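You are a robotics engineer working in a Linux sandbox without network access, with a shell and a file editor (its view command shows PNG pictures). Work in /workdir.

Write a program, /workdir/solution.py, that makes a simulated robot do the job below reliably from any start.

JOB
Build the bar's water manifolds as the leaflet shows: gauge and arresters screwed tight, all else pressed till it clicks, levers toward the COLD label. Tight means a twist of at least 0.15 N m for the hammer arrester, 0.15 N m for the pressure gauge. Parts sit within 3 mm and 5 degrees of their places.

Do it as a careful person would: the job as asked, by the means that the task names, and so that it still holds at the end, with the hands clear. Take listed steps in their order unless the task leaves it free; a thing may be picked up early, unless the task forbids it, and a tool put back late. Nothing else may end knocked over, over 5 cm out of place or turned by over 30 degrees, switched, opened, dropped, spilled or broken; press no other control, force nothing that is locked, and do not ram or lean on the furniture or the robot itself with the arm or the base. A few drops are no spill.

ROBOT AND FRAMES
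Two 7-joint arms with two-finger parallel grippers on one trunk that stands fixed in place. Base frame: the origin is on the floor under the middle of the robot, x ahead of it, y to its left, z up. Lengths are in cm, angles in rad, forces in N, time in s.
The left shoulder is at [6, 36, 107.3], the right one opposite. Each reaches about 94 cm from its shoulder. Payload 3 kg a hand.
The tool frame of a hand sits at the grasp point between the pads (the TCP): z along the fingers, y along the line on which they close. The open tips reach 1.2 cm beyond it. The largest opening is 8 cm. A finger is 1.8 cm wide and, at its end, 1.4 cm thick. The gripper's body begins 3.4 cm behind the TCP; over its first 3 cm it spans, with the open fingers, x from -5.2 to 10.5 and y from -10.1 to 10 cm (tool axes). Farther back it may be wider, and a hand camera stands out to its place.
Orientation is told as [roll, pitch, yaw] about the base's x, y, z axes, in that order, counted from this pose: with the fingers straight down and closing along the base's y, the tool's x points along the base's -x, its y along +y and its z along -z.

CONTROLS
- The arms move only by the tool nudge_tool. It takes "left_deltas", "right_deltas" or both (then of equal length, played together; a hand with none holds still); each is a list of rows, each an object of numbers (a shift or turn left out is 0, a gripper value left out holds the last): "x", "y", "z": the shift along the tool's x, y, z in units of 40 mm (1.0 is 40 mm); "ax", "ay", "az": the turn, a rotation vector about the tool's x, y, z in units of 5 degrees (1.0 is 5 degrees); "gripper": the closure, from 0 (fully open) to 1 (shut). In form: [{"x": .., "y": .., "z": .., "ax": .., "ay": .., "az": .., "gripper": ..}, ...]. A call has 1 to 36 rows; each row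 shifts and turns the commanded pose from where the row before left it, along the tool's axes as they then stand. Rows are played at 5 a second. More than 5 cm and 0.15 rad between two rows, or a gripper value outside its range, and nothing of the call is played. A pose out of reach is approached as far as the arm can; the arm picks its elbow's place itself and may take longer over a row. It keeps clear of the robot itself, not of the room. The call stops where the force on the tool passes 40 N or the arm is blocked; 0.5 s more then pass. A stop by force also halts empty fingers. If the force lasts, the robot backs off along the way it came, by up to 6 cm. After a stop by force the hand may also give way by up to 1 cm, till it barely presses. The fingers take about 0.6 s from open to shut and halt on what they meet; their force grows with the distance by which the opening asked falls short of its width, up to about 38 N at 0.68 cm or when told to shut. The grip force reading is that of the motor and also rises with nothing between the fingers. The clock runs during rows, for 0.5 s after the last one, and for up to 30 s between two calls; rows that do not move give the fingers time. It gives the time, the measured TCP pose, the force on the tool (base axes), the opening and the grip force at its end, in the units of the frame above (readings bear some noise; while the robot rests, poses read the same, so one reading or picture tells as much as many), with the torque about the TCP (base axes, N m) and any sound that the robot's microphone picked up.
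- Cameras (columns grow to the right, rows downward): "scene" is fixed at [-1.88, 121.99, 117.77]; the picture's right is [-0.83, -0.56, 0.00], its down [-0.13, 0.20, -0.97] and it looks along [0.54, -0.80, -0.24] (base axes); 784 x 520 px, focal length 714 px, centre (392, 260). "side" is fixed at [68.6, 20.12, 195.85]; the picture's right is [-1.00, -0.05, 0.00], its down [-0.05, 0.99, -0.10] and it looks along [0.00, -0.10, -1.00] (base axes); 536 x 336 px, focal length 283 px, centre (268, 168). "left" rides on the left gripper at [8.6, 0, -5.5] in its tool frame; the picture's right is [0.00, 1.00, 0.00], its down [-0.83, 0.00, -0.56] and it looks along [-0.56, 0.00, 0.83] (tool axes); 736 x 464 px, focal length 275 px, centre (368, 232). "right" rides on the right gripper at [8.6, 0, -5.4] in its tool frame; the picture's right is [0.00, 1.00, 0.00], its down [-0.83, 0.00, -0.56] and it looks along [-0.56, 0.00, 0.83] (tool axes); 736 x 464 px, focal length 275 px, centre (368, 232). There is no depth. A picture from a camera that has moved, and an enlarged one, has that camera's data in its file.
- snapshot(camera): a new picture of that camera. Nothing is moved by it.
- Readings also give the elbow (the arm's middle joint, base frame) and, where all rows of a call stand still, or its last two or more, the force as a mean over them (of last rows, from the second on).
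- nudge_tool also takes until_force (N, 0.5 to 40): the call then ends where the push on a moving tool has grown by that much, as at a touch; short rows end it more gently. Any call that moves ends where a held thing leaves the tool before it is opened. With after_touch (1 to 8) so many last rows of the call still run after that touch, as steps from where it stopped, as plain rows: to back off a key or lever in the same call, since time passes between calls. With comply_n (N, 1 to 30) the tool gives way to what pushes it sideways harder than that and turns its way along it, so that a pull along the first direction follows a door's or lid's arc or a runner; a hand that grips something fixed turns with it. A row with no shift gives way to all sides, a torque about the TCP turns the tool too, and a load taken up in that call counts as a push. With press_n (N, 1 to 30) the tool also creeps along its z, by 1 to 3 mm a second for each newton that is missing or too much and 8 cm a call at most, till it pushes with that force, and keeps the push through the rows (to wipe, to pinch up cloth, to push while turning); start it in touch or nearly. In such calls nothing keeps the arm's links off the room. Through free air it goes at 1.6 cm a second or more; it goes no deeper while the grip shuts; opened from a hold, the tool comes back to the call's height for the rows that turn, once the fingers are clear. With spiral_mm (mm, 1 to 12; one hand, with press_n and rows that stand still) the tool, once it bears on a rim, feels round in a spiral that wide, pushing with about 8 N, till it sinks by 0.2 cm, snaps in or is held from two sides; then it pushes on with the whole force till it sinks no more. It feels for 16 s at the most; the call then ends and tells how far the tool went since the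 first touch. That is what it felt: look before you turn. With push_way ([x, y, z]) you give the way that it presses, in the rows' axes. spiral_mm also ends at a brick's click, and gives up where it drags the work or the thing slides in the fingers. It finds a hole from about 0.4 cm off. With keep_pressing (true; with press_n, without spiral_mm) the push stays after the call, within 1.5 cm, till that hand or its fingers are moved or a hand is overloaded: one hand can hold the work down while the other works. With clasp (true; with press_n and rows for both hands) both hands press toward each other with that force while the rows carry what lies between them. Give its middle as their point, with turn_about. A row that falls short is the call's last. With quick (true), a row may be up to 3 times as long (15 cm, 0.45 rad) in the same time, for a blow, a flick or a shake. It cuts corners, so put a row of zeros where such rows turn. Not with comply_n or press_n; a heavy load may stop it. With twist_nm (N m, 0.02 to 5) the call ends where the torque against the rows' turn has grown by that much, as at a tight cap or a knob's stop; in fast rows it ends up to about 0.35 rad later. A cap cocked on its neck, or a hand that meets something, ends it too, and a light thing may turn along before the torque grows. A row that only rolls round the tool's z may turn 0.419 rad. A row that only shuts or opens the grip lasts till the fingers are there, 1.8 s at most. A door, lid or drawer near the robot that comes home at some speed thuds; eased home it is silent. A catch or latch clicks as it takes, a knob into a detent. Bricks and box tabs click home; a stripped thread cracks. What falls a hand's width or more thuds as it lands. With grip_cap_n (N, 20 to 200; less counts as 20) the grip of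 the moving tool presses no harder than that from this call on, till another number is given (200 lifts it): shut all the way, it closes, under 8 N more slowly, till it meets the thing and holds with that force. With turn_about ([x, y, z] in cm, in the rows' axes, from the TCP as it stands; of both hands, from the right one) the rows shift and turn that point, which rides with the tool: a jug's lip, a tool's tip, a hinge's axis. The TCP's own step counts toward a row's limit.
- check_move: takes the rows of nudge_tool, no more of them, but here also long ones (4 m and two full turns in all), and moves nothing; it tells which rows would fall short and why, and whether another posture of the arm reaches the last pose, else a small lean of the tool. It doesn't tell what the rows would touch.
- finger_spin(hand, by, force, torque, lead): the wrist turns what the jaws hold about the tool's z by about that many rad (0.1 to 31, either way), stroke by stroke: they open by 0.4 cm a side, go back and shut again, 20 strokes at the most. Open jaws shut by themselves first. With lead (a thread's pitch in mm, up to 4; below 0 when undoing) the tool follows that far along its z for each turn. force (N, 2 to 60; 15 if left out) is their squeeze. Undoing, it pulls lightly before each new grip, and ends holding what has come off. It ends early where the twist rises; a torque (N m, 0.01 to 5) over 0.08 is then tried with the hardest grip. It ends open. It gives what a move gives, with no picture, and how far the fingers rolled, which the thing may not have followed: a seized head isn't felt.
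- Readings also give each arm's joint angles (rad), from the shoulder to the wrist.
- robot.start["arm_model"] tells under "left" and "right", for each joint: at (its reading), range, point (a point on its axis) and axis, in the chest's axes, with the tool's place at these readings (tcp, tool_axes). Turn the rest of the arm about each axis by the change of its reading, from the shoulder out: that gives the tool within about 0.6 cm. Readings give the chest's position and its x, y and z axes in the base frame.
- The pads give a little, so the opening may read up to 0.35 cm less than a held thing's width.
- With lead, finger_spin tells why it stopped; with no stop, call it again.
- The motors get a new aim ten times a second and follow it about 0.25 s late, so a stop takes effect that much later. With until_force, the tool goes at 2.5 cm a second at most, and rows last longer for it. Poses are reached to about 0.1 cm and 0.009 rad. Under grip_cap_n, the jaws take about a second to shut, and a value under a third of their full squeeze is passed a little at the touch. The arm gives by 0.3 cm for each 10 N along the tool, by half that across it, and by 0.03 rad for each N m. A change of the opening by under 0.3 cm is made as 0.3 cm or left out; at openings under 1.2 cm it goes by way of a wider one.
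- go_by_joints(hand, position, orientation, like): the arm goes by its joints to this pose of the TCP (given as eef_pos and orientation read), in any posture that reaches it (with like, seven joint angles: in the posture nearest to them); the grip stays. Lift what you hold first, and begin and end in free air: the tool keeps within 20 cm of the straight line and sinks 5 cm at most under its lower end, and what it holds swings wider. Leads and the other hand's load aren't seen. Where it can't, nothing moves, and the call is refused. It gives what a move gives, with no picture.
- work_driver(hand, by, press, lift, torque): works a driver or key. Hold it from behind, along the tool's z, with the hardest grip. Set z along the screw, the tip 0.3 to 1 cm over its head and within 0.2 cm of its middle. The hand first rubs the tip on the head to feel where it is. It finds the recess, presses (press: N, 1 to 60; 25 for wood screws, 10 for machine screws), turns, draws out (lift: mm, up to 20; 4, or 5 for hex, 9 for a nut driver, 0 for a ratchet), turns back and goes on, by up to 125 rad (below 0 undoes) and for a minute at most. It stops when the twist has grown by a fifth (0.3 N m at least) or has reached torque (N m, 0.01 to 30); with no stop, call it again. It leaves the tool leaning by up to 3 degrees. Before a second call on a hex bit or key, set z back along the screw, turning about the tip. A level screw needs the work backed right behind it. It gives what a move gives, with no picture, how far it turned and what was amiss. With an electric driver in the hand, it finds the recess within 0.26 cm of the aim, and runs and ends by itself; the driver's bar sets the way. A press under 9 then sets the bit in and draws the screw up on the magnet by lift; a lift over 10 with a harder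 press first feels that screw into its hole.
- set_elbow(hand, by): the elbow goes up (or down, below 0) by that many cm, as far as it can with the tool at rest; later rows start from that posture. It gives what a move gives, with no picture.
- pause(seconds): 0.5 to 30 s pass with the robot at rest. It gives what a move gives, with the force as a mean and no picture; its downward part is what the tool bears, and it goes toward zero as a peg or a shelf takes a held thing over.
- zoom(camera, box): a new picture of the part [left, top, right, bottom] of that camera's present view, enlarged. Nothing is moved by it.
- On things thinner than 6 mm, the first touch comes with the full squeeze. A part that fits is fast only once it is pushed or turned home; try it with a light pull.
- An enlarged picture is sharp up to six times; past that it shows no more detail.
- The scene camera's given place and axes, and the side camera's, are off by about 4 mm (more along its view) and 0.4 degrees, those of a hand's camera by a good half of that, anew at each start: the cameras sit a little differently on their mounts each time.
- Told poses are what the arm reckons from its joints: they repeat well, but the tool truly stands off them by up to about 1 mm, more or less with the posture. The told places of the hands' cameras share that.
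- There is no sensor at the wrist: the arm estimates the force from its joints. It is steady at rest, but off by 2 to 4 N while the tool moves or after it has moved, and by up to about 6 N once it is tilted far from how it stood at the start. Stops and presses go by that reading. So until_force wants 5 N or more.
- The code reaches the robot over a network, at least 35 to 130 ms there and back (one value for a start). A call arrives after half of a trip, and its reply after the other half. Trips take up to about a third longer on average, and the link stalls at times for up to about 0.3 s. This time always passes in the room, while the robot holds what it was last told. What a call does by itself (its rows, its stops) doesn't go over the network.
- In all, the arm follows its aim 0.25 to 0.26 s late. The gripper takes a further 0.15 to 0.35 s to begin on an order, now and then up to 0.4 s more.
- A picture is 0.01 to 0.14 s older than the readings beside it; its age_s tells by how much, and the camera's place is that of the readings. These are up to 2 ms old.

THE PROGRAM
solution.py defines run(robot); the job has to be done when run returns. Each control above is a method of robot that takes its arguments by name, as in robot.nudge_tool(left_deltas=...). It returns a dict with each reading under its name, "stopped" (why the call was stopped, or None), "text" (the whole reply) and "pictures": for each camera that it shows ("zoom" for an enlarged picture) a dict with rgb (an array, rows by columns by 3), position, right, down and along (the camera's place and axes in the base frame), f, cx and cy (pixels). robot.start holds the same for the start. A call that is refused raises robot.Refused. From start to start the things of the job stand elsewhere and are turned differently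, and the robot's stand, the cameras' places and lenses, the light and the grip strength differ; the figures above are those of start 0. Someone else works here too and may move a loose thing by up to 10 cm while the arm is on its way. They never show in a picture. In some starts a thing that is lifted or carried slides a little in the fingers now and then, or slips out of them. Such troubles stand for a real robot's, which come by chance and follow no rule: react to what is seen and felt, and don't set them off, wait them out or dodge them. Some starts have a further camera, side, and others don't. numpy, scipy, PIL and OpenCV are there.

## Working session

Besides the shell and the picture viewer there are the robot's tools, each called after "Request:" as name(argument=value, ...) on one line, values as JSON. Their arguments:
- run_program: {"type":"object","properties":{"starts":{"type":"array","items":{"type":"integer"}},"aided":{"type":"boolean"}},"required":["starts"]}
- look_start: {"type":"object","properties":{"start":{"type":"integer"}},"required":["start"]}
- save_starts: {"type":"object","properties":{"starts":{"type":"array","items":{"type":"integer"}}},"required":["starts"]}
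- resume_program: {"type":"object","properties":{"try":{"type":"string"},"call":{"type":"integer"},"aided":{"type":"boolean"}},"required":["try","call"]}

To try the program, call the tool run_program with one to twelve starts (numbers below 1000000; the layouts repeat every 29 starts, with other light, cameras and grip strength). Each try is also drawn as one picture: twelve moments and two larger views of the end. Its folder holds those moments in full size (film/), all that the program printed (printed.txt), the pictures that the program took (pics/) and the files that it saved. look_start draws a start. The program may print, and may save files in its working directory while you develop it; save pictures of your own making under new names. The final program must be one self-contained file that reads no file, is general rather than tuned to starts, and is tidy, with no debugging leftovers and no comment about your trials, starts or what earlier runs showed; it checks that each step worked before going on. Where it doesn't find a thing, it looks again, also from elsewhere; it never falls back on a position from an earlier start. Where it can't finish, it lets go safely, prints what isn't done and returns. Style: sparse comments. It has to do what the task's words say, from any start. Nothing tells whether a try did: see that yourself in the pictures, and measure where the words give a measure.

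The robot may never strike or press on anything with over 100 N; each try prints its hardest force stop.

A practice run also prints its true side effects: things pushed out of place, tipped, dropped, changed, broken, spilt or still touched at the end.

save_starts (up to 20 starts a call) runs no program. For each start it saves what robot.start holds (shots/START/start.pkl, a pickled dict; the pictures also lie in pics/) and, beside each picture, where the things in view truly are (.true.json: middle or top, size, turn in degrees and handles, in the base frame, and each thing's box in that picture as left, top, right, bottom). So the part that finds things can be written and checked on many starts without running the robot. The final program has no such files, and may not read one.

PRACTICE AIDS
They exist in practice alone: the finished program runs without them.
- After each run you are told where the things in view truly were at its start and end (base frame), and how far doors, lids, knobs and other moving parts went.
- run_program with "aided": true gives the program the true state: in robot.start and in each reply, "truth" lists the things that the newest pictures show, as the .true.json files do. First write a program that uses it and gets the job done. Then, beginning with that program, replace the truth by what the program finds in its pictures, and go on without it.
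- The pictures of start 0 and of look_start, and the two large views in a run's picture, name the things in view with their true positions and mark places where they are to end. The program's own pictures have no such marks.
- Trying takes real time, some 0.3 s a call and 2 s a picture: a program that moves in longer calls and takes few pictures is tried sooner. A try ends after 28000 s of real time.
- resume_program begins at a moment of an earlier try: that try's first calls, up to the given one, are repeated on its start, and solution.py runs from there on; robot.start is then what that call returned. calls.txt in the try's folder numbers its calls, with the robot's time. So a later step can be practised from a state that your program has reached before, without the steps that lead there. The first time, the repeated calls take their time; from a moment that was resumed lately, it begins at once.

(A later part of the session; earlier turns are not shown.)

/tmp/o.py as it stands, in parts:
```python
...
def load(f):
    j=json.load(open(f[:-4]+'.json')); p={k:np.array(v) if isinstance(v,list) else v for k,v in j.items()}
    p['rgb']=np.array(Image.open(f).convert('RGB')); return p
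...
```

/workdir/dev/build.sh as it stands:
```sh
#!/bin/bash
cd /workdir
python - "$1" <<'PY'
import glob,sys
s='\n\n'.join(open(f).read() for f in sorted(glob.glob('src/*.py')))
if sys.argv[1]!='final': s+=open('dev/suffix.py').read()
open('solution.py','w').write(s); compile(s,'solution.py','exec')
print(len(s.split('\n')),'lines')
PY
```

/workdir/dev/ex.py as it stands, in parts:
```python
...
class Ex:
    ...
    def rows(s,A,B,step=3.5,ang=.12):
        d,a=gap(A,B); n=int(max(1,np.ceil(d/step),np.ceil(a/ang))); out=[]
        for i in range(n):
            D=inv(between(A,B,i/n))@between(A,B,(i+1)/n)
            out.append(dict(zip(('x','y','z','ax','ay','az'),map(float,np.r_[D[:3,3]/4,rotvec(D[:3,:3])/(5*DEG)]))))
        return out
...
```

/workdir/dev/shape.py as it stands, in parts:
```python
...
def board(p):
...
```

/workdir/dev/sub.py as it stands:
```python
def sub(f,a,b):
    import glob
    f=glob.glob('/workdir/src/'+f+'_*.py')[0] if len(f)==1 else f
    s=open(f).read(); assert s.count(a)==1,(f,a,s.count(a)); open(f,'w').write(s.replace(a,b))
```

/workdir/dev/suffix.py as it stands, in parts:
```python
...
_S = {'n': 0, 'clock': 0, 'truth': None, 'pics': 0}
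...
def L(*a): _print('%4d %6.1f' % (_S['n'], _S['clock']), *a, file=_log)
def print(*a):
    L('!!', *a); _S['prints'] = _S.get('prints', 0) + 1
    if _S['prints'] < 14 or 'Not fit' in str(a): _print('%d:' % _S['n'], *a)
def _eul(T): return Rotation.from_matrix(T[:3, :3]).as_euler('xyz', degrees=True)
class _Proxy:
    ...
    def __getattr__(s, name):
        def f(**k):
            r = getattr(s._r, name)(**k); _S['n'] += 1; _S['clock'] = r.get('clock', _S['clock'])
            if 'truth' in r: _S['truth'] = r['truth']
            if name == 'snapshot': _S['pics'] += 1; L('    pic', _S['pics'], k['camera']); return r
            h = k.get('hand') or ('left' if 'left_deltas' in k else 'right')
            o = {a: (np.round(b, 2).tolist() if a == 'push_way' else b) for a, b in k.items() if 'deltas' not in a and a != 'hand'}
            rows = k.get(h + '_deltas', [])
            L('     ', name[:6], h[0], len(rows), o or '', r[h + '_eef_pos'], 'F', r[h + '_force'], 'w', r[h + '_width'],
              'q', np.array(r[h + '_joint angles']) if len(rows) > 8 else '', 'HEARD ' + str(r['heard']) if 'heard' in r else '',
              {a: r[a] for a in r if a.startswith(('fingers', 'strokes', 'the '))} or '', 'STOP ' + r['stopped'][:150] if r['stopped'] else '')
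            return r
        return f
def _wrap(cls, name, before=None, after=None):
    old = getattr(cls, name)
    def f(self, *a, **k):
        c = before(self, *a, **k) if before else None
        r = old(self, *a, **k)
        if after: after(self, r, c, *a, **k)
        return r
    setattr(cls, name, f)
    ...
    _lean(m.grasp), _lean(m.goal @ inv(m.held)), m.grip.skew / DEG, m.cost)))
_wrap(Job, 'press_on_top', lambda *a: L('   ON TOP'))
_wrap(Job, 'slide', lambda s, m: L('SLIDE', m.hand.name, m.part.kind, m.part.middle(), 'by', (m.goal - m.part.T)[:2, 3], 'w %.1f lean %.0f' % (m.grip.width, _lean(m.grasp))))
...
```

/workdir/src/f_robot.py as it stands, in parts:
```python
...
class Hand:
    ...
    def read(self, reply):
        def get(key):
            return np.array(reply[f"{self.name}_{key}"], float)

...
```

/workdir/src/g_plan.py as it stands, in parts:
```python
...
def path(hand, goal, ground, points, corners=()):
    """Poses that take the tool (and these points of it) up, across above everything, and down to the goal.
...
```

```bash
cd /workdir; (python dev/t_meas.py all '02[56]_*' > /tmp/m.txt 2>&1 &) ; python dev/t_sim.py $(seq 0 28) 2>&1 | cut -c1-60 | awk '{printf "%s:%s,%s,%s  ",$1,$3,$4,$5} END {print ""}'; cut -c1-220 /tmp/m.txt
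```

```text
0:29,16s,DONE  1:27,13s,DONE  2:28,14s,DONE  3:28,14s,DONE  4:29,17s,DONE  5:26,14s,DONE  6:28,15s,DONE  7:27,16s,DONE  8:29,16s,DONE  9:30,21s,DONE  10:28,17s,DONE  11:27,14s,DONE  12:30,23s,DONE  13:28,15s,DONE  14:32,33s,DONE  15:29,19s,DONE  16:30,20s,DONE  17:28,16s,DONE  18:29,20s,DONE  19:28,17s,DONE  20:31,34s,DONE  21:31,19s,DONE  22:29,20s,DONE  23:31,19s,DONE  24:27,16s,DONE  25:27,18s,DONE  26:29,18s,DONE  27:28,21s,DONE  28:29,21s,DONE  
025_start20 168 arrester 0.86x37 D [0.29 0.03 0.01] [ 0.  -0.   0.5] err [-0.37  0.04  0.02] 0 
025_start5 114 arrester 0.58x38 0.95x39 D [ 0.38  0.05 -0.33] [-0.  -1.4  1.2] err [-0.17  0.05  0.28] 1 
025_start7 53 arrester 0.59x121 0.70x121 0.68x122 0.75x125 D [-0.07 -0.05 -0.37] [-0.1  3.7  0.9] err [nan nan nan]  
026_start0 37 cold manifold 0.16x448 0.16x471 0.78x452 D [-0.05 -0.02  2.17] [ 0.1 -0.1  0.2] err [-0.07  0.07 -0.02] 0 
026_start0 47 cold manifold 0.44x464 0.73x480 D [ 0.16  0.01 -0.4 ] [ 0.  -0.8 -0. ] err [-0.01  0.02 -0.05] 1 
026_start0 166 arrester 0.47x63 0.57x51 0.35x67 0.20x92 0.79x43 0.53x62 0.94x54 D [0.44 0.03 0.33] [-0.  11.   1.8] err [nan nan nan]  
026_start12 54 hot manifold 0.11x277 0.78x297 D [0.05 0.   0.08] [-6.7  4.4  3.2] err [-0.04  0.01  0.07] 4 
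026_start21 40 hot manifold 0.12x207 0.19x198 0.72x285 D [-0.21 -0.08 -0.15] [ 5.6 25.8  0.6] err [-0.03  0.05  0.05] 64 
026_start21 42 hot manifold 0.18x281 0.23x281 0.49x248 0.19x275 0.23x233 0.16x242 0.71x258 D [-0.11  0.02 -0.04] [ 7.1 13.   0.3] err [0.02 0.1  0.01] 77 
026_start21 156 gauge 0.40x136 0.44x129 0.69x109 D [-0.5   0.01  0.93] [ 0.1  9.5 -0.1] err [nan nan nan]  
026_start22 68 cold manifold 0.22x432 0.83x429 D [-0.02 -0.03 -0.01] [-0.7  7.9  0.2] err [-0.08 -0.04 -0.04] 8 
Traceback (most recent call last):
  File "/workdir/dev/t_meas.py", line 8, in <module>
    for m in pickle.load(open(d+'/meas.pkl','rb')):
                         ~~~~^^^^^^^^^^^^^^^^^^^^
FileNotFoundError: [Errno 2] No such file or directory: '/workdir/runs/026_start3/meas.pkl'
```

```bash
cd /workdir; python - <<'E'
exec(open('/workdir/dev/sub.py').read())
sub('dev/suffix.py','''            r = getattr(s._r, name)(**k); _S['n'] += 1;''','''            r = _inject(s._r, k) if name == 'nudge_tool' and _S.get('doom') else None
            if r is None: r = getattr(s._r, name)(**k)
            _S['n'] += 1;''')
sub('dev/suffix.py','''def _wrap(cls''','''_INJ = eval(open('/workdir/dev/inject.txt').read()) if os.path.exists('/workdir/dev/inject.txt') else {}
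def _inject(r, k):
    hand, t = _S['doom']; rows = k.get(hand.name + '_deltas')
    if not hand.load or len(k) > 1: _S['doom'] = None; return
    if not rows: return
    i = int(t / 0.2)
    if i >= len(rows): _S['doom'] = hand, max(0, t - 0.2 * len(rows) - 0.5); return
    _S['doom'] = None; rows = [dict(x) for x in rows[:i + 3]]; rows[i]['gripper'] = max(0, 1 - (hand.girth + 0.9) / 8)
    r.nudge_tool(**{hand.name + '_deltas': rows + [{'x': 0.0}]}); _S['n'] += 1
    out = dict(r.nudge_tool(**{hand.name + '_deltas': [{'gripper': 1.0}]})); out['stopped'] = 'the held thing left the tool (injected)'
    L('INJECT', hand.load.kind, out[hand.name + '_eef_pos']); return out
def _doom(s, r, c, m):
    rng = _S.setdefault('rng', np.random.default_rng(int(abs(s.board.T[0, 3]) * 1000)))
    if m.goal is not None and m.part.family in _INJ and rng.random() < _INJ[m.part.family] and _S.get('dooms', 0) < _INJ.get('most', 8):
        _S['doom'] = m.hand, rng.uniform(*_INJ.get('time', (0.6, 8))); _S['dooms'] = _S.get('dooms', 0) + 1
def _wrap(cls''')
sub('dev/suffix.py',"_wrap(Job, 'press_on_top',","_wrap(Job, 'take', None, _doom)\n_wrap(Job, 'press_on_top',")
sub('dev/suffix.py',"if _S['prints'] < 14 or 'Not fit' in str(a)","if _S['prints'] < 10 and not (_INJ and 'slipped' in str(a)) or 'Not fit' in str(a) or 'built' in str(a)")
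E
echo "dict(manifold=.35,arrester=.35,gauge=.35,valve=.25,stub=.4,most=12)" > dev/inject.txt; dev/build.sh
```

```text
2098 lines
```

Request:
run_program(starts=[22,14,3,38], aided=true)

```text
start 22: the program ran to its end; ended at 838 s after 271 calls; force stops 0; side effects: wm cold can on the floor; picture: runs/028_start22/film.png
truly, at the start (base frame, cm): manifold board middle [65.9, 3.2, 75.3], turned -91.0 degrees; hot manifold middle [91.0, 42.0, 75.8], turned 130.0 degrees; hot valve middle [54.1, 44.8, 75.1], turned 66.0 degrees; pipe stub middle [75.8, -23.9, 79.0], turned -87.0 degrees; hot valve middle [47.4, 26.2, 75.1], turned -58.0 degrees; pipe stub middle [70.1, -30.2, 79.0], turned -87.0 degrees; hot valve middle [86.6, 25.5, 75.1], turned 28.0 degrees; pipe stub middle [76.4, -35.9, 79.0], turned -87.0 degrees; hammer arrester middle [92.8, -19.6, 75.3], turned 147.0 degrees; cold manifold middle [53.5, 5.0, 77.3], turned -90.0 degrees; cold valve middle [47.4, 11.8, 75.1], turned 1.0 degrees; pipe stub middle [69.8, -24.2, 79.0], turned -87.0 degrees; cold valve middle [56.3, 28.8, 75.1], turned -175.0 degrees; pipe stub middle [76.1, -29.9, 79.0], turned -87.0 degrees; cold valve middle [65.6, 42.2, 75.1], turned -36.0 degrees; pipe stub middle [70.4, -36.2, 79.0], turned -87.0 degrees
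truly, at the end (base frame, cm): manifold board middle [62.1, 3.2, 75.3], turned -91.0 degrees; hot manifold middle [66.0, -0.1, 79.1], turned -91.0 degrees; hot valve middle [54.1, 44.8, 75.1], turned 66.0 degrees; pipe stub middle [75.8, -23.9, 79.0], turned -87.0 degrees; hot valve middle [47.4, 26.2, 75.1], turned -58.0 degrees; pipe stub middle [70.1, -30.2, 79.0], turned -87.0 degrees; hot valve middle [86.6, 25.5, 75.1], turned 28.0 degrees; pipe stub middle [76.4, -35.9, 79.0], turned -87.0 degrees; hammer arrester middle [57.8, -8.9, 84.5], turned -43.0 degrees; cold manifold middle [58.1, 3.3, 79.1], turned -91.0 degrees; cold valve middle [47.4, 11.8, 75.1], turned 1.0 degrees; pipe stub middle [69.8, -24.2, 79.0], turned -87.0 degrees; cold valve middle [56.3, 28.8, 75.1], turned -175.0 degrees; pipe stub middle [76.1, -29.9, 79.0], turned -87.0 degrees; cold valve middle [65.0, 42.3, 75.1], turned -32.0 degrees; pipe stub middle [70.4, -36.2, 79.0], turned -87.0 degrees
33: the hot manifold has been moved
207: the arrester is nowhere to be seen
237: the arrester is nowhere to be seen
267: the arrester is nowhere to be seen
269: Not fitted: 1 x arrester, 3 x cold valve, 3 x cold stub, 3 x hot valve, 3 x hot stub
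calls 269 clock 838 real 674 cpu 82

start 14: the program ran to its end; ended at 1998 s after 786 calls; force stops 1, the hardest at 44 N; side effects: none; picture: runs/028_start14/film.png
truly, at the start (base frame, cm): manifold board middle [70.0, 5.0, 75.3], turned -90.0 degrees; hot manifold middle [86.2, 39.4, 75.8], turned 134.0 degrees; hot valve middle [85.1, 18.3, 75.1], turned 178.0 degrees; pipe stub middle [75.6, -20.2, 79.0], turned -105.0 degrees; hot valve middle [59.5, 51.6, 75.1], turned 96.0 degrees; pipe stub middle [68.2, -24.5, 79.0], turned -105.0 degrees; hot valve middle [65.4, 28.1, 75.1], turned -141.0 degrees; pipe stub middle [72.4, -31.8, 79.0], turned -105.0 degrees; hammer arrester middle [92.8, -29.7, 75.3], turned -97.0 degrees; cold manifold middle [53.0, 23.4, 77.3], turned 104.0 degrees; cold valve middle [85.2, 8.8, 75.1], turned 179.0 degrees; pipe stub middle [69.8, -18.7, 79.0], turned -105.0 degrees; cold valve middle [69.0, 54.1, 75.1], turned 140.0 degrees; pipe stub middle [74.0, -26.0, 79.0], turned -105.0 degrees; cold valve middle [69.6, 34.3, 75.1], turned -73.0 degrees; pipe stub middle [66.7, -30.3, 79.0], turned -105.0 degrees
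truly, at the end (base frame, cm): manifold board middle [61.0, 4.5, 75.3], turned -79.0 degrees; hot manifold middle [65.6, 2.1, 79.1], turned -78.0 degrees; hot valve middle [63.3, 10.5, 83.4], turned -78.0 degrees; pipe stub middle [63.9, 10.7, 88.6], turned -109.0 degrees; hot valve middle [64.3, 5.1, 83.4], turned -76.0 degrees; pipe stub middle [65.0, 5.2, 88.6], turned -97.0 degrees; hot valve middle [65.5, -0.3, 83.4], turned -76.0 degrees; pipe stub middle [66.1, -0.1, 88.6], turned -23.0 degrees; hammer arrester middle [67.4, -6.7, 84.5], turned -31.0 degrees; cold manifold middle [57.1, 3.7, 79.1], turned -79.0 degrees; cold valve middle [55.4, 8.9, 83.4], turned -79.0 degrees; pipe stub middle [57.1, 3.7, 88.6], turned -109.0 degrees; cold valve middle [56.5, 3.5, 83.4], turned -78.0 degrees; pipe stub middle [58.3, -1.7, 88.6], turned -108.0 degrees; cold valve middle [57.6, -1.8, 83.4], turned -77.0 degrees; pipe stub middle [56.0, 9.1, 88.6], turned -108.0 degrees
91: the cold manifold has to go the other way round
408: the cold valve has to go the other way round
784: Both manifolds are built.
calls 784 clock 1998 real 1565 cpu 122

start 3: the program ran to its end; ended at 1643 s after 619 calls; force stops 0; side effects: none; picture: runs/028_start3/film.png
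truly, at the start (base frame, cm): manifold board middle [70.5, -5.7, 75.3], turned -88.0 degrees; hot manifold middle [86.0, 33.5, 75.8], turned -54.0 degrees; hot valve middle [85.8, -7.2, 75.1], turned 20.0 degrees; pipe stub middle [82.5, -33.4, 79.0], turned -70.0 degrees; hot valve middle [49.5, -6.6, 75.1], turned -41.0 degrees; pipe stub middle [78.9, -41.0, 79.0], turned -70.0 degrees; hot valve middle [61.4, 26.3, 75.1], turned 27.0 degrees; pipe stub middle [86.5, -44.7, 79.0], turned -70.0 degrees; hammer arrester middle [64.4, -34.3, 75.3], turned -49.0 degrees; cold manifold middle [56.3, -6.5, 77.3], turned -89.0 degrees; cold valve middle [50.9, 24.7, 75.1], turned 160.0 degrees; pipe stub middle [76.8, -35.4, 79.0], turned -70.0 degrees; cold valve middle [60.5, 17.5, 75.1], turned 81.0 degrees; pipe stub middle [84.5, -39.0, 79.0], turned -70.0 degrees; cold valve middle [53.6, 37.8, 75.1], turned 78.0 degrees; pipe stub middle [80.9, -46.7, 79.0], turned -70.0 degrees
truly, at the end (base frame, cm): manifold board middle [70.6, -5.9, 75.3], turned -89.0 degrees; hot manifold middle [74.7, -9.0, 79.1], turned -89.0 degrees; hot valve middle [73.8, -0.3, 83.4], turned -90.0 degrees; pipe stub middle [74.8, -11.2, 88.6], turned -87.0 degrees; hot valve middle [74.0, -5.8, 83.4], turned -88.0 degrees; pipe stub middle [74.6, -5.8, 88.6], turned -74.0 degrees; hot valve middle [74.1, -11.2, 83.4], turned -90.0 degrees; pipe stub middle [74.5, -0.2, 88.6], turned -74.0 degrees; hammer arrester middle [74.9, -17.9, 84.5], turned -66.0 degrees; cold manifold middle [66.6, -5.9, 79.1], turned -89.0 degrees; cold valve middle [66.0, -6.0, 83.4], turned -88.0 degrees; pipe stub middle [66.6, -5.9, 88.6], turned -74.0 degrees; cold valve middle [66.1, -11.5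, 83.4], turned -87.0 degrees; pipe stub middle [66.5, -0.4, 88.6], turned -90.0 degrees; cold valve middle [65.8, -0.4, 83.4], turned -90.0 degrees; pipe stub middle [66.7, -11.4, 88.6], turned -74.0 degrees
77: the hot manifold has been moved
617: Both manifolds are built.
calls 617 clock 1642 real 1312 cpu 82

start 38: the program ran to its end; ended at 1712 s after 669 calls; force stops 0; side effects: none; picture: runs/028_start38/film.png
truly, at the start (base frame, cm): manifold board middle [70.0, 5.0, 75.3], turned -90.0 degrees; hot manifold middle [93.3, 44.2, 75.8], turned -47.0 degrees; hot valve middle [67.6, 54.9, 75.1], turned -171.0 degrees; pipe stub middle [78.5, -24.2, 79.0], turned -53.0 degrees; hot valve middle [62.1, 42.4, 75.1], turned 81.0 degrees; pipe stub middle [77.4, -32.6, 79.0], turned -53.0 degrees; hot valve middle [47.6, 12.9, 75.1], turned 102.0 degrees; pipe stub middle [85.8, -33.7, 79.0], turned -53.0 degrees; hammer arrester middle [86.7, -5.5, 75.3], turned -86.0 degrees; cold manifold middle [51.9, -7.5, 77.3], turned 69.0 degrees; cold valve middle [86.6, 9.3, 75.1], turned 142.0 degrees; pipe stub middle [73.8, -27.8, 79.0], turned -53.0 degrees; cold valve middle [55.6, 50.5, 75.1], turned -135.0 degrees; pipe stub middle [82.2, -28.9, 79.0], turned -53.0 degrees; cold valve middle [75.8, 30.5, 75.1], turned -156.0 degrees; pipe stub middle [81.0, -37.3, 79.0], turned -53.0 degrees
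truly, at the end (base frame, cm): manifold board middle [64.1, 1.3, 75.3], turned -85.0 degrees; hot manifold middle [68.4, -1.5, 79.1], turned -85.0 degrees; hot valve middle [67.0, 7.1, 83.4], turned -84.0 degrees; pipe stub middle [68.1, 1.7, 88.6], turned -55.0 degrees; hot valve middle [67.5, 1.6, 83.4], turned -83.0 degrees; pipe stub middle [68.6, -3.8, 88.6], turned -55.0 degrees; hot valve middle [68.0, -3.8, 83.4], turned -85.0 degrees; pipe stub middle [67.6, 7.2, 88.6], turned -55.0 degrees; hammer arrester middle [69.2, -10.5, 84.5], turned -37.0 degrees; cold manifold middle [60.1, 1.0, 79.1], turned -85.0 degrees; cold valve middle [60.0, -4.6, 83.4], turned -86.0 degrees; pipe stub middle [60.6, -4.5, 88.6], turned -55.0 degrees; cold valve middle [59.0, 6.4, 83.4], turned -83.0 degrees; pipe stub middle [59.6, 6.5, 88.6], turned -55.0 degrees; cold valve middle [59.5, 0.9, 83.4], turned -83.0 degrees; pipe stub middle [60.1, 1.0, 88.6], turned -54.0 degrees
77: the cold manifold has to go the other way round
402: the fingers did not get down beside the hot valve
449: the hot valve has been moved
667: Both manifolds are built.
calls 667 clock 1712 real 1361 cpu 94
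```

```bash
cd /workdir && ls && ls runs | tail -20 && wc -l src/*.py && cat dev/inject.txt && cat dev/suffix.py | head -150
```

```text
dev
pics
runs
shots
solution.py
src
start0
024_start8
025_start20
025_start5
025_start7
025_start9
026_start0
026_start12
026_start14
026_start21
026_start22
026_start3
026_start38
026_start8
027_start12
027_start21
027_start8
028_start14
028_start22
028_start3
028_start38
  135 src/a_geo.py
   46 src/b_arm.py
  158 src/c_fit.py
   91 src/d_parts.py
  290 src/e_find.py
   90 src/f_robot.py
  513 src/g_plan.py
  261 src/h_rig.py
  371 src/i_job.py
 1955 total
dict(manifold=.35,arrester=.35,gauge=.35,valve=.25,stub=.4,most=12)


import os, pickle, time, traceback
np.set_printoptions(precision=2, suppress=True, linewidth=200)
_log = open('log.txt', 'w', buffering=1)
_S = {'n': 0, 'clock': 0, 'truth': None, 'pics': 0}
_print = print
def L(*a): _print('%4d %6.1f' % (_S['n'], _S['clock']), *a, file=_log)
def print(*a):
    L('!!', *a); _S['prints'] = _S.get('prints', 0) + 1
    if _S['prints'] < 10 and not (_INJ and 'slipped' in str(a)) or 'Not fit' in str(a) or 'built' in str(a): _print('%d:' % _S['n'], *a)
def _eul(T): return Rotation.from_matrix(T[:3, :3]).as_euler('xyz', degrees=True)
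class _Proxy:
    def __init__(s, r): s._r = r; s.start = r.start; s.Refused = r.Refused
    def __getattr__(s, name):
        def f(**k):
            r = _inject(s._r, k) if name == 'nudge_tool' and _S.get('doom') else None
            if r is None: r = getattr(s._r, name)(**k)
            _S['n'] += 1; _S['clock'] = r.get('clock', _S['clock'])
            if 'truth' in r: _S['truth'] = r['truth']
            if name == 'snapshot': _S['pics'] += 1; L('    pic', _S['pics'], k['camera']); return r
            h = k.get('hand') or ('left' if 'left_deltas' in k else 'right')
            o = {a: (np.round(b, 2).tolist() if a == 'push_way' else b) for a, b in k.items() if 'deltas' not in a and a != 'hand'}
            rows = k.get(h + '_deltas', [])
            L('     ', name[:6], h[0], len(rows), o or '', r[h + '_eef_pos'], 'F', r[h + '_force'], 'w', r[h + '_width'],
              'q', np.array(r[h + '_joint angles']) if len(rows) > 8 else '', 'HEARD ' + str(r['heard']) if 'heard' in r else '',
              {a: r[a] for a in r if a.startswith(('fingers', 'strokes', 'the '))} or '', 'STOP ' + r['stopped'][:150] if r['stopped'] else '')
            return r
        return f
_INJ = eval(open('/workdir/dev/inject.txt').read()) if os.path.exists('/workdir/dev/inject.txt') else {}
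def _inject(r, k):
    hand, t = _S['doom']; rows = k.get(hand.name + '_deltas')
    if not hand.load or len(k) > 1: _S['doom'] = None; return
    if not rows: return
    i = int(t / 0.2)
    if i >= len(rows): _S['doom'] = hand, max(0, t - 0.2 * len(rows) - 0.5); return
    _S['doom'] = None; rows = [dict(x) for x in rows[:i + 3]]; rows[i]['gripper'] = max(0, 1 - (hand.girth + 0.9) / 8)
    r.nudge_tool(**{hand.name + '_deltas': rows + [{'x': 0.0}]}); _S['n'] += 1
    out = dict(r.nudge_tool(**{hand.name + '_deltas': [{'gripper': 1.0}]})); out['stopped'] = 'the held thing left the tool (injected)'
    L('INJECT', hand.load.kind, out[hand.name + '_eef_pos']); return out
def _doom(s, r, c, m):
    rng = _S.setdefault('rng', np.random.default_rng(int(abs(s.board.T[0, 3]) * 1000)))
    if m.goal is not None and m.part.family in _INJ and rng.random() < _INJ[m.part.family] and _S.get('dooms', 0) < _INJ.get('most', 8):
        _S['doom'] = m.hand, rng.uniform(*_INJ.get('time', (0.6, 8))); _S['dooms'] = _S.get('dooms', 0) + 1
def _wrap(cls, name, before=None, after=None):
    old = getattr(cls, name)
    def f(self, *a, **k):
        c = before(self, *a, **k) if before else None
        r = old(self, *a, **k)
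        if after: after(self, r, c, *a, **k)
        return r
    setattr(cls, name, f)
def _lean(T): return np.arccos(np.clip(-T[2, 2], -1, 1)) / DEG
def _state(self, step):
    done = {k: [i for i, s in enumerate(SEATS[k]) if not any(s is o for o in v)] for k, v in self.open.items()}
    pickle.dump(dict(things=[(t.kind, t.T, t in self.lost) for t in self.things], done=done, strays=[t in self.strays for t in self.things], area=np.packbits(self.area),
                     hands=[(h.mount, h.camera, h.shoulder) for h in self.hands]), open('state_%d.pkl' % _S['n'], 'wb'))
    L('ADVANCE', step[0], 'cpu %.0f' % time.process_time())
_wrap(Job, 'advance', _state)
_wrap(Job, 'perform', lambda s, m: L('MOVE', m.hand.name, m.part.kind, m.part.middle(), '->', m.goal[:3, 3], 'lean %.0f>%.0f skew %.0f cost %.1f' % (
    _lean(m.grasp), _lean(m.goal @ inv(m.held)), m.grip.skew / DEG, m.cost)))
_wrap(Job, 'take', None, _doom)
_wrap(Job, 'press_on_top', lambda *a: L('   ON TOP'))
_wrap(Job, 'slide', lambda s, m: L('SLIDE', m.hand.name, m.part.kind, m.part.middle(), 'by', (m.goal - m.part.T)[:2, 3], 'w %.1f lean %.0f' % (m.grip.width, _lean(m.grasp))))
_wrap(Job, 'drag', lambda s, v: L('DRAG', v))
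_wrap(Job, 'lower', None, lambda s, r, c, *a: L('   lower: height %.2f' % r))
_wrap(Job, 'enter', None, lambda s, r, c, h, g: L('   entered: height %.2f' % s.height(h, r), 'off', (h.pose @ h.held)[:2, 3] - r[:2, 3]))
_wrap(Job, 'press', None, lambda s, r, c, h, g: L('   pressed', 'snap' in h.heard, 'height %.2f' % s.height(h, g)))
_wrap(Job, 'screw', None, lambda s, r, c, h, g: L('   screwed height %.2f' % s.height(h, g)))
_settle = settle
def settle(*a, **k):
    r = _settle(*a, **k); _S.setdefault('scores', []).append(round(float(r[1]), 2)); return r
_fit = fit
def fit(*a, **k):
    r = _fit(*a, **k); _S.setdefault('fits', []).append('%.2fx%d' % r[1:]); return r
def _b(s, *a): _S['scores'] = []
def _lb(s, t, *a): _b(s); return t.T
_wrap(Rig, 'locate', _lb, lambda s, r, c, t, *a: L('   locate', t.kind, _S['scores'], 'LOST' if t in s.lost else 'STRAY' if t in s.strays else '', t.middle(), 'moved', t.T[:3, 3] - c[:3, 3], '%.1f' % (gap(c, t.T)[1] / DEG), _tr(t)))
def _tr(t):
    if not _S['truth']: return ''
    T = _S['truth']['things'] if isinstance(_S['truth'], dict) else _S['truth']
    c = apply(t.T, (surface(t.kind)[0].min(0) + surface(t.kind)[0].max(0)) / 2)
    o = [x for x in T if t.family in x['name'].split()[-1] and 'centre' in x]
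    if not o: return 'TRUE none'
    x = min(o, key=lambda x: np.linalg.norm(c - x['centre']))
    return 'TRUE %s tilt %s/%.0f' % (np.array(x['centre']) - c, x.get('tilt'), np.arccos(np.clip(t.T[2, 2], -1, 1)) / DEG)
def _mb(s, h, v):
    _S['fits'] = []; _S.setdefault('meas', []).append(dict(pic=_S['pics'], n=_S['n'], kind=h.load.kind, pose=h.pose, held=h.held, width=h.width, mount=h.mount,
        things=[(t.kind, t.T) for t in s.things], truth=_S['truth']))
    pickle.dump(_S['meas'], open('meas.pkl', 'wb')); return h.held
def _ma(s, r, c, h, v):
    D = h.held @ inv(c); L('   in hand', ' '.join(_S['fits']), D[:3, 3], rotvec(D[:3, :3]) / DEG, _tr(h.load.at(h.pose @ h.held)))
_wrap(Rig, 'measure', _mb, _ma)
_wrap(Rig, 'find', _b, lambda s, r, c, k, *a: L('   find', k, _S['scores'], [t.middle().round(1).tolist() for t in s.things if t.kind == k]))
def _sa(s, r, c):
    pickle.dump(([(t.kind, t.T) for t in s.things], [h.mount for h in s.hands]), open('found.pkl', 'wb'))
    L('mounts', [(h.mount[:3, 3], rotvec(h.mount[:3, :3]) / DEG) for h in s.hands])
    if os.path.exists('/workdir/dev/survey_only'): raise Trouble('survey only')
_wrap(Rig, 'survey', None, _sa)
_run = run
def run(robot):
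    t0 = time.time(); p = _Proxy(robot)
    if 'arm_model' not in robot.start or robot.start.get('clock', 0) > 1:
        f = open('/workdir/dev/resume.txt').read().strip(); st = pickle.load(open(f, 'rb')); _S['n'] = int(f.split('_')[-1][:-4])
        s0 = pickle.load(open('/workdir/shots/0/start.pkl', 'rb'))
        p.start = {**s0, **robot.start, 'pictures': s0['pictures']}
        def survey(self):
            for h, (m, c, sh) in zip(self.hands, st['hands']): h.mount, h.camera, h.shoulder = m, c, sh
            self.things = [Thing(k, T) for k, T, _ in st['things']]
            self.lost = {t for t, x in zip(self.things, st['things']) if x[2]}
            self.leaflet, self.board, self.rack = (next(t for t in self.things if t.kind == k) for k in ('leaflet', 'board', 'rack'))
            self.area = np.unpackbits(st['area'])[:Ground.SHAPE[0] * Ground.SHAPE[1]].reshape(Ground.SHAPE) > 0
            for k, idx in st['done'].items():
                for i in idx: self.board.add(Thing(k), SEATS[k][i])
                self.open[k] = [s for i, s in enumerate(SEATS[k]) if i not in idx]
        Job.survey = survey
    try:
        _run(p)
        if 'truth' in robot.start:
            T = {}
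            for c in [c for c in ('scene', 'side') if c in robot.start['pictures']]:
                t = robot.snapshot(camera=c)['truth']
                for x in (t['things'] if isinstance(t, dict) else t): T[x['name'], tuple(x['centre'])] = x
            pickle.dump(list(T.values()), open('end.pkl', 'wb'))
    except Exception: L(traceback.format_exc()); _print(traceback.format_exc()[-600:])
    _print('calls', _S['n'], 'clock %.0f real %.0f cpu %.0f' % (_S['clock'], time.time() - t0, time.process_time()))
```

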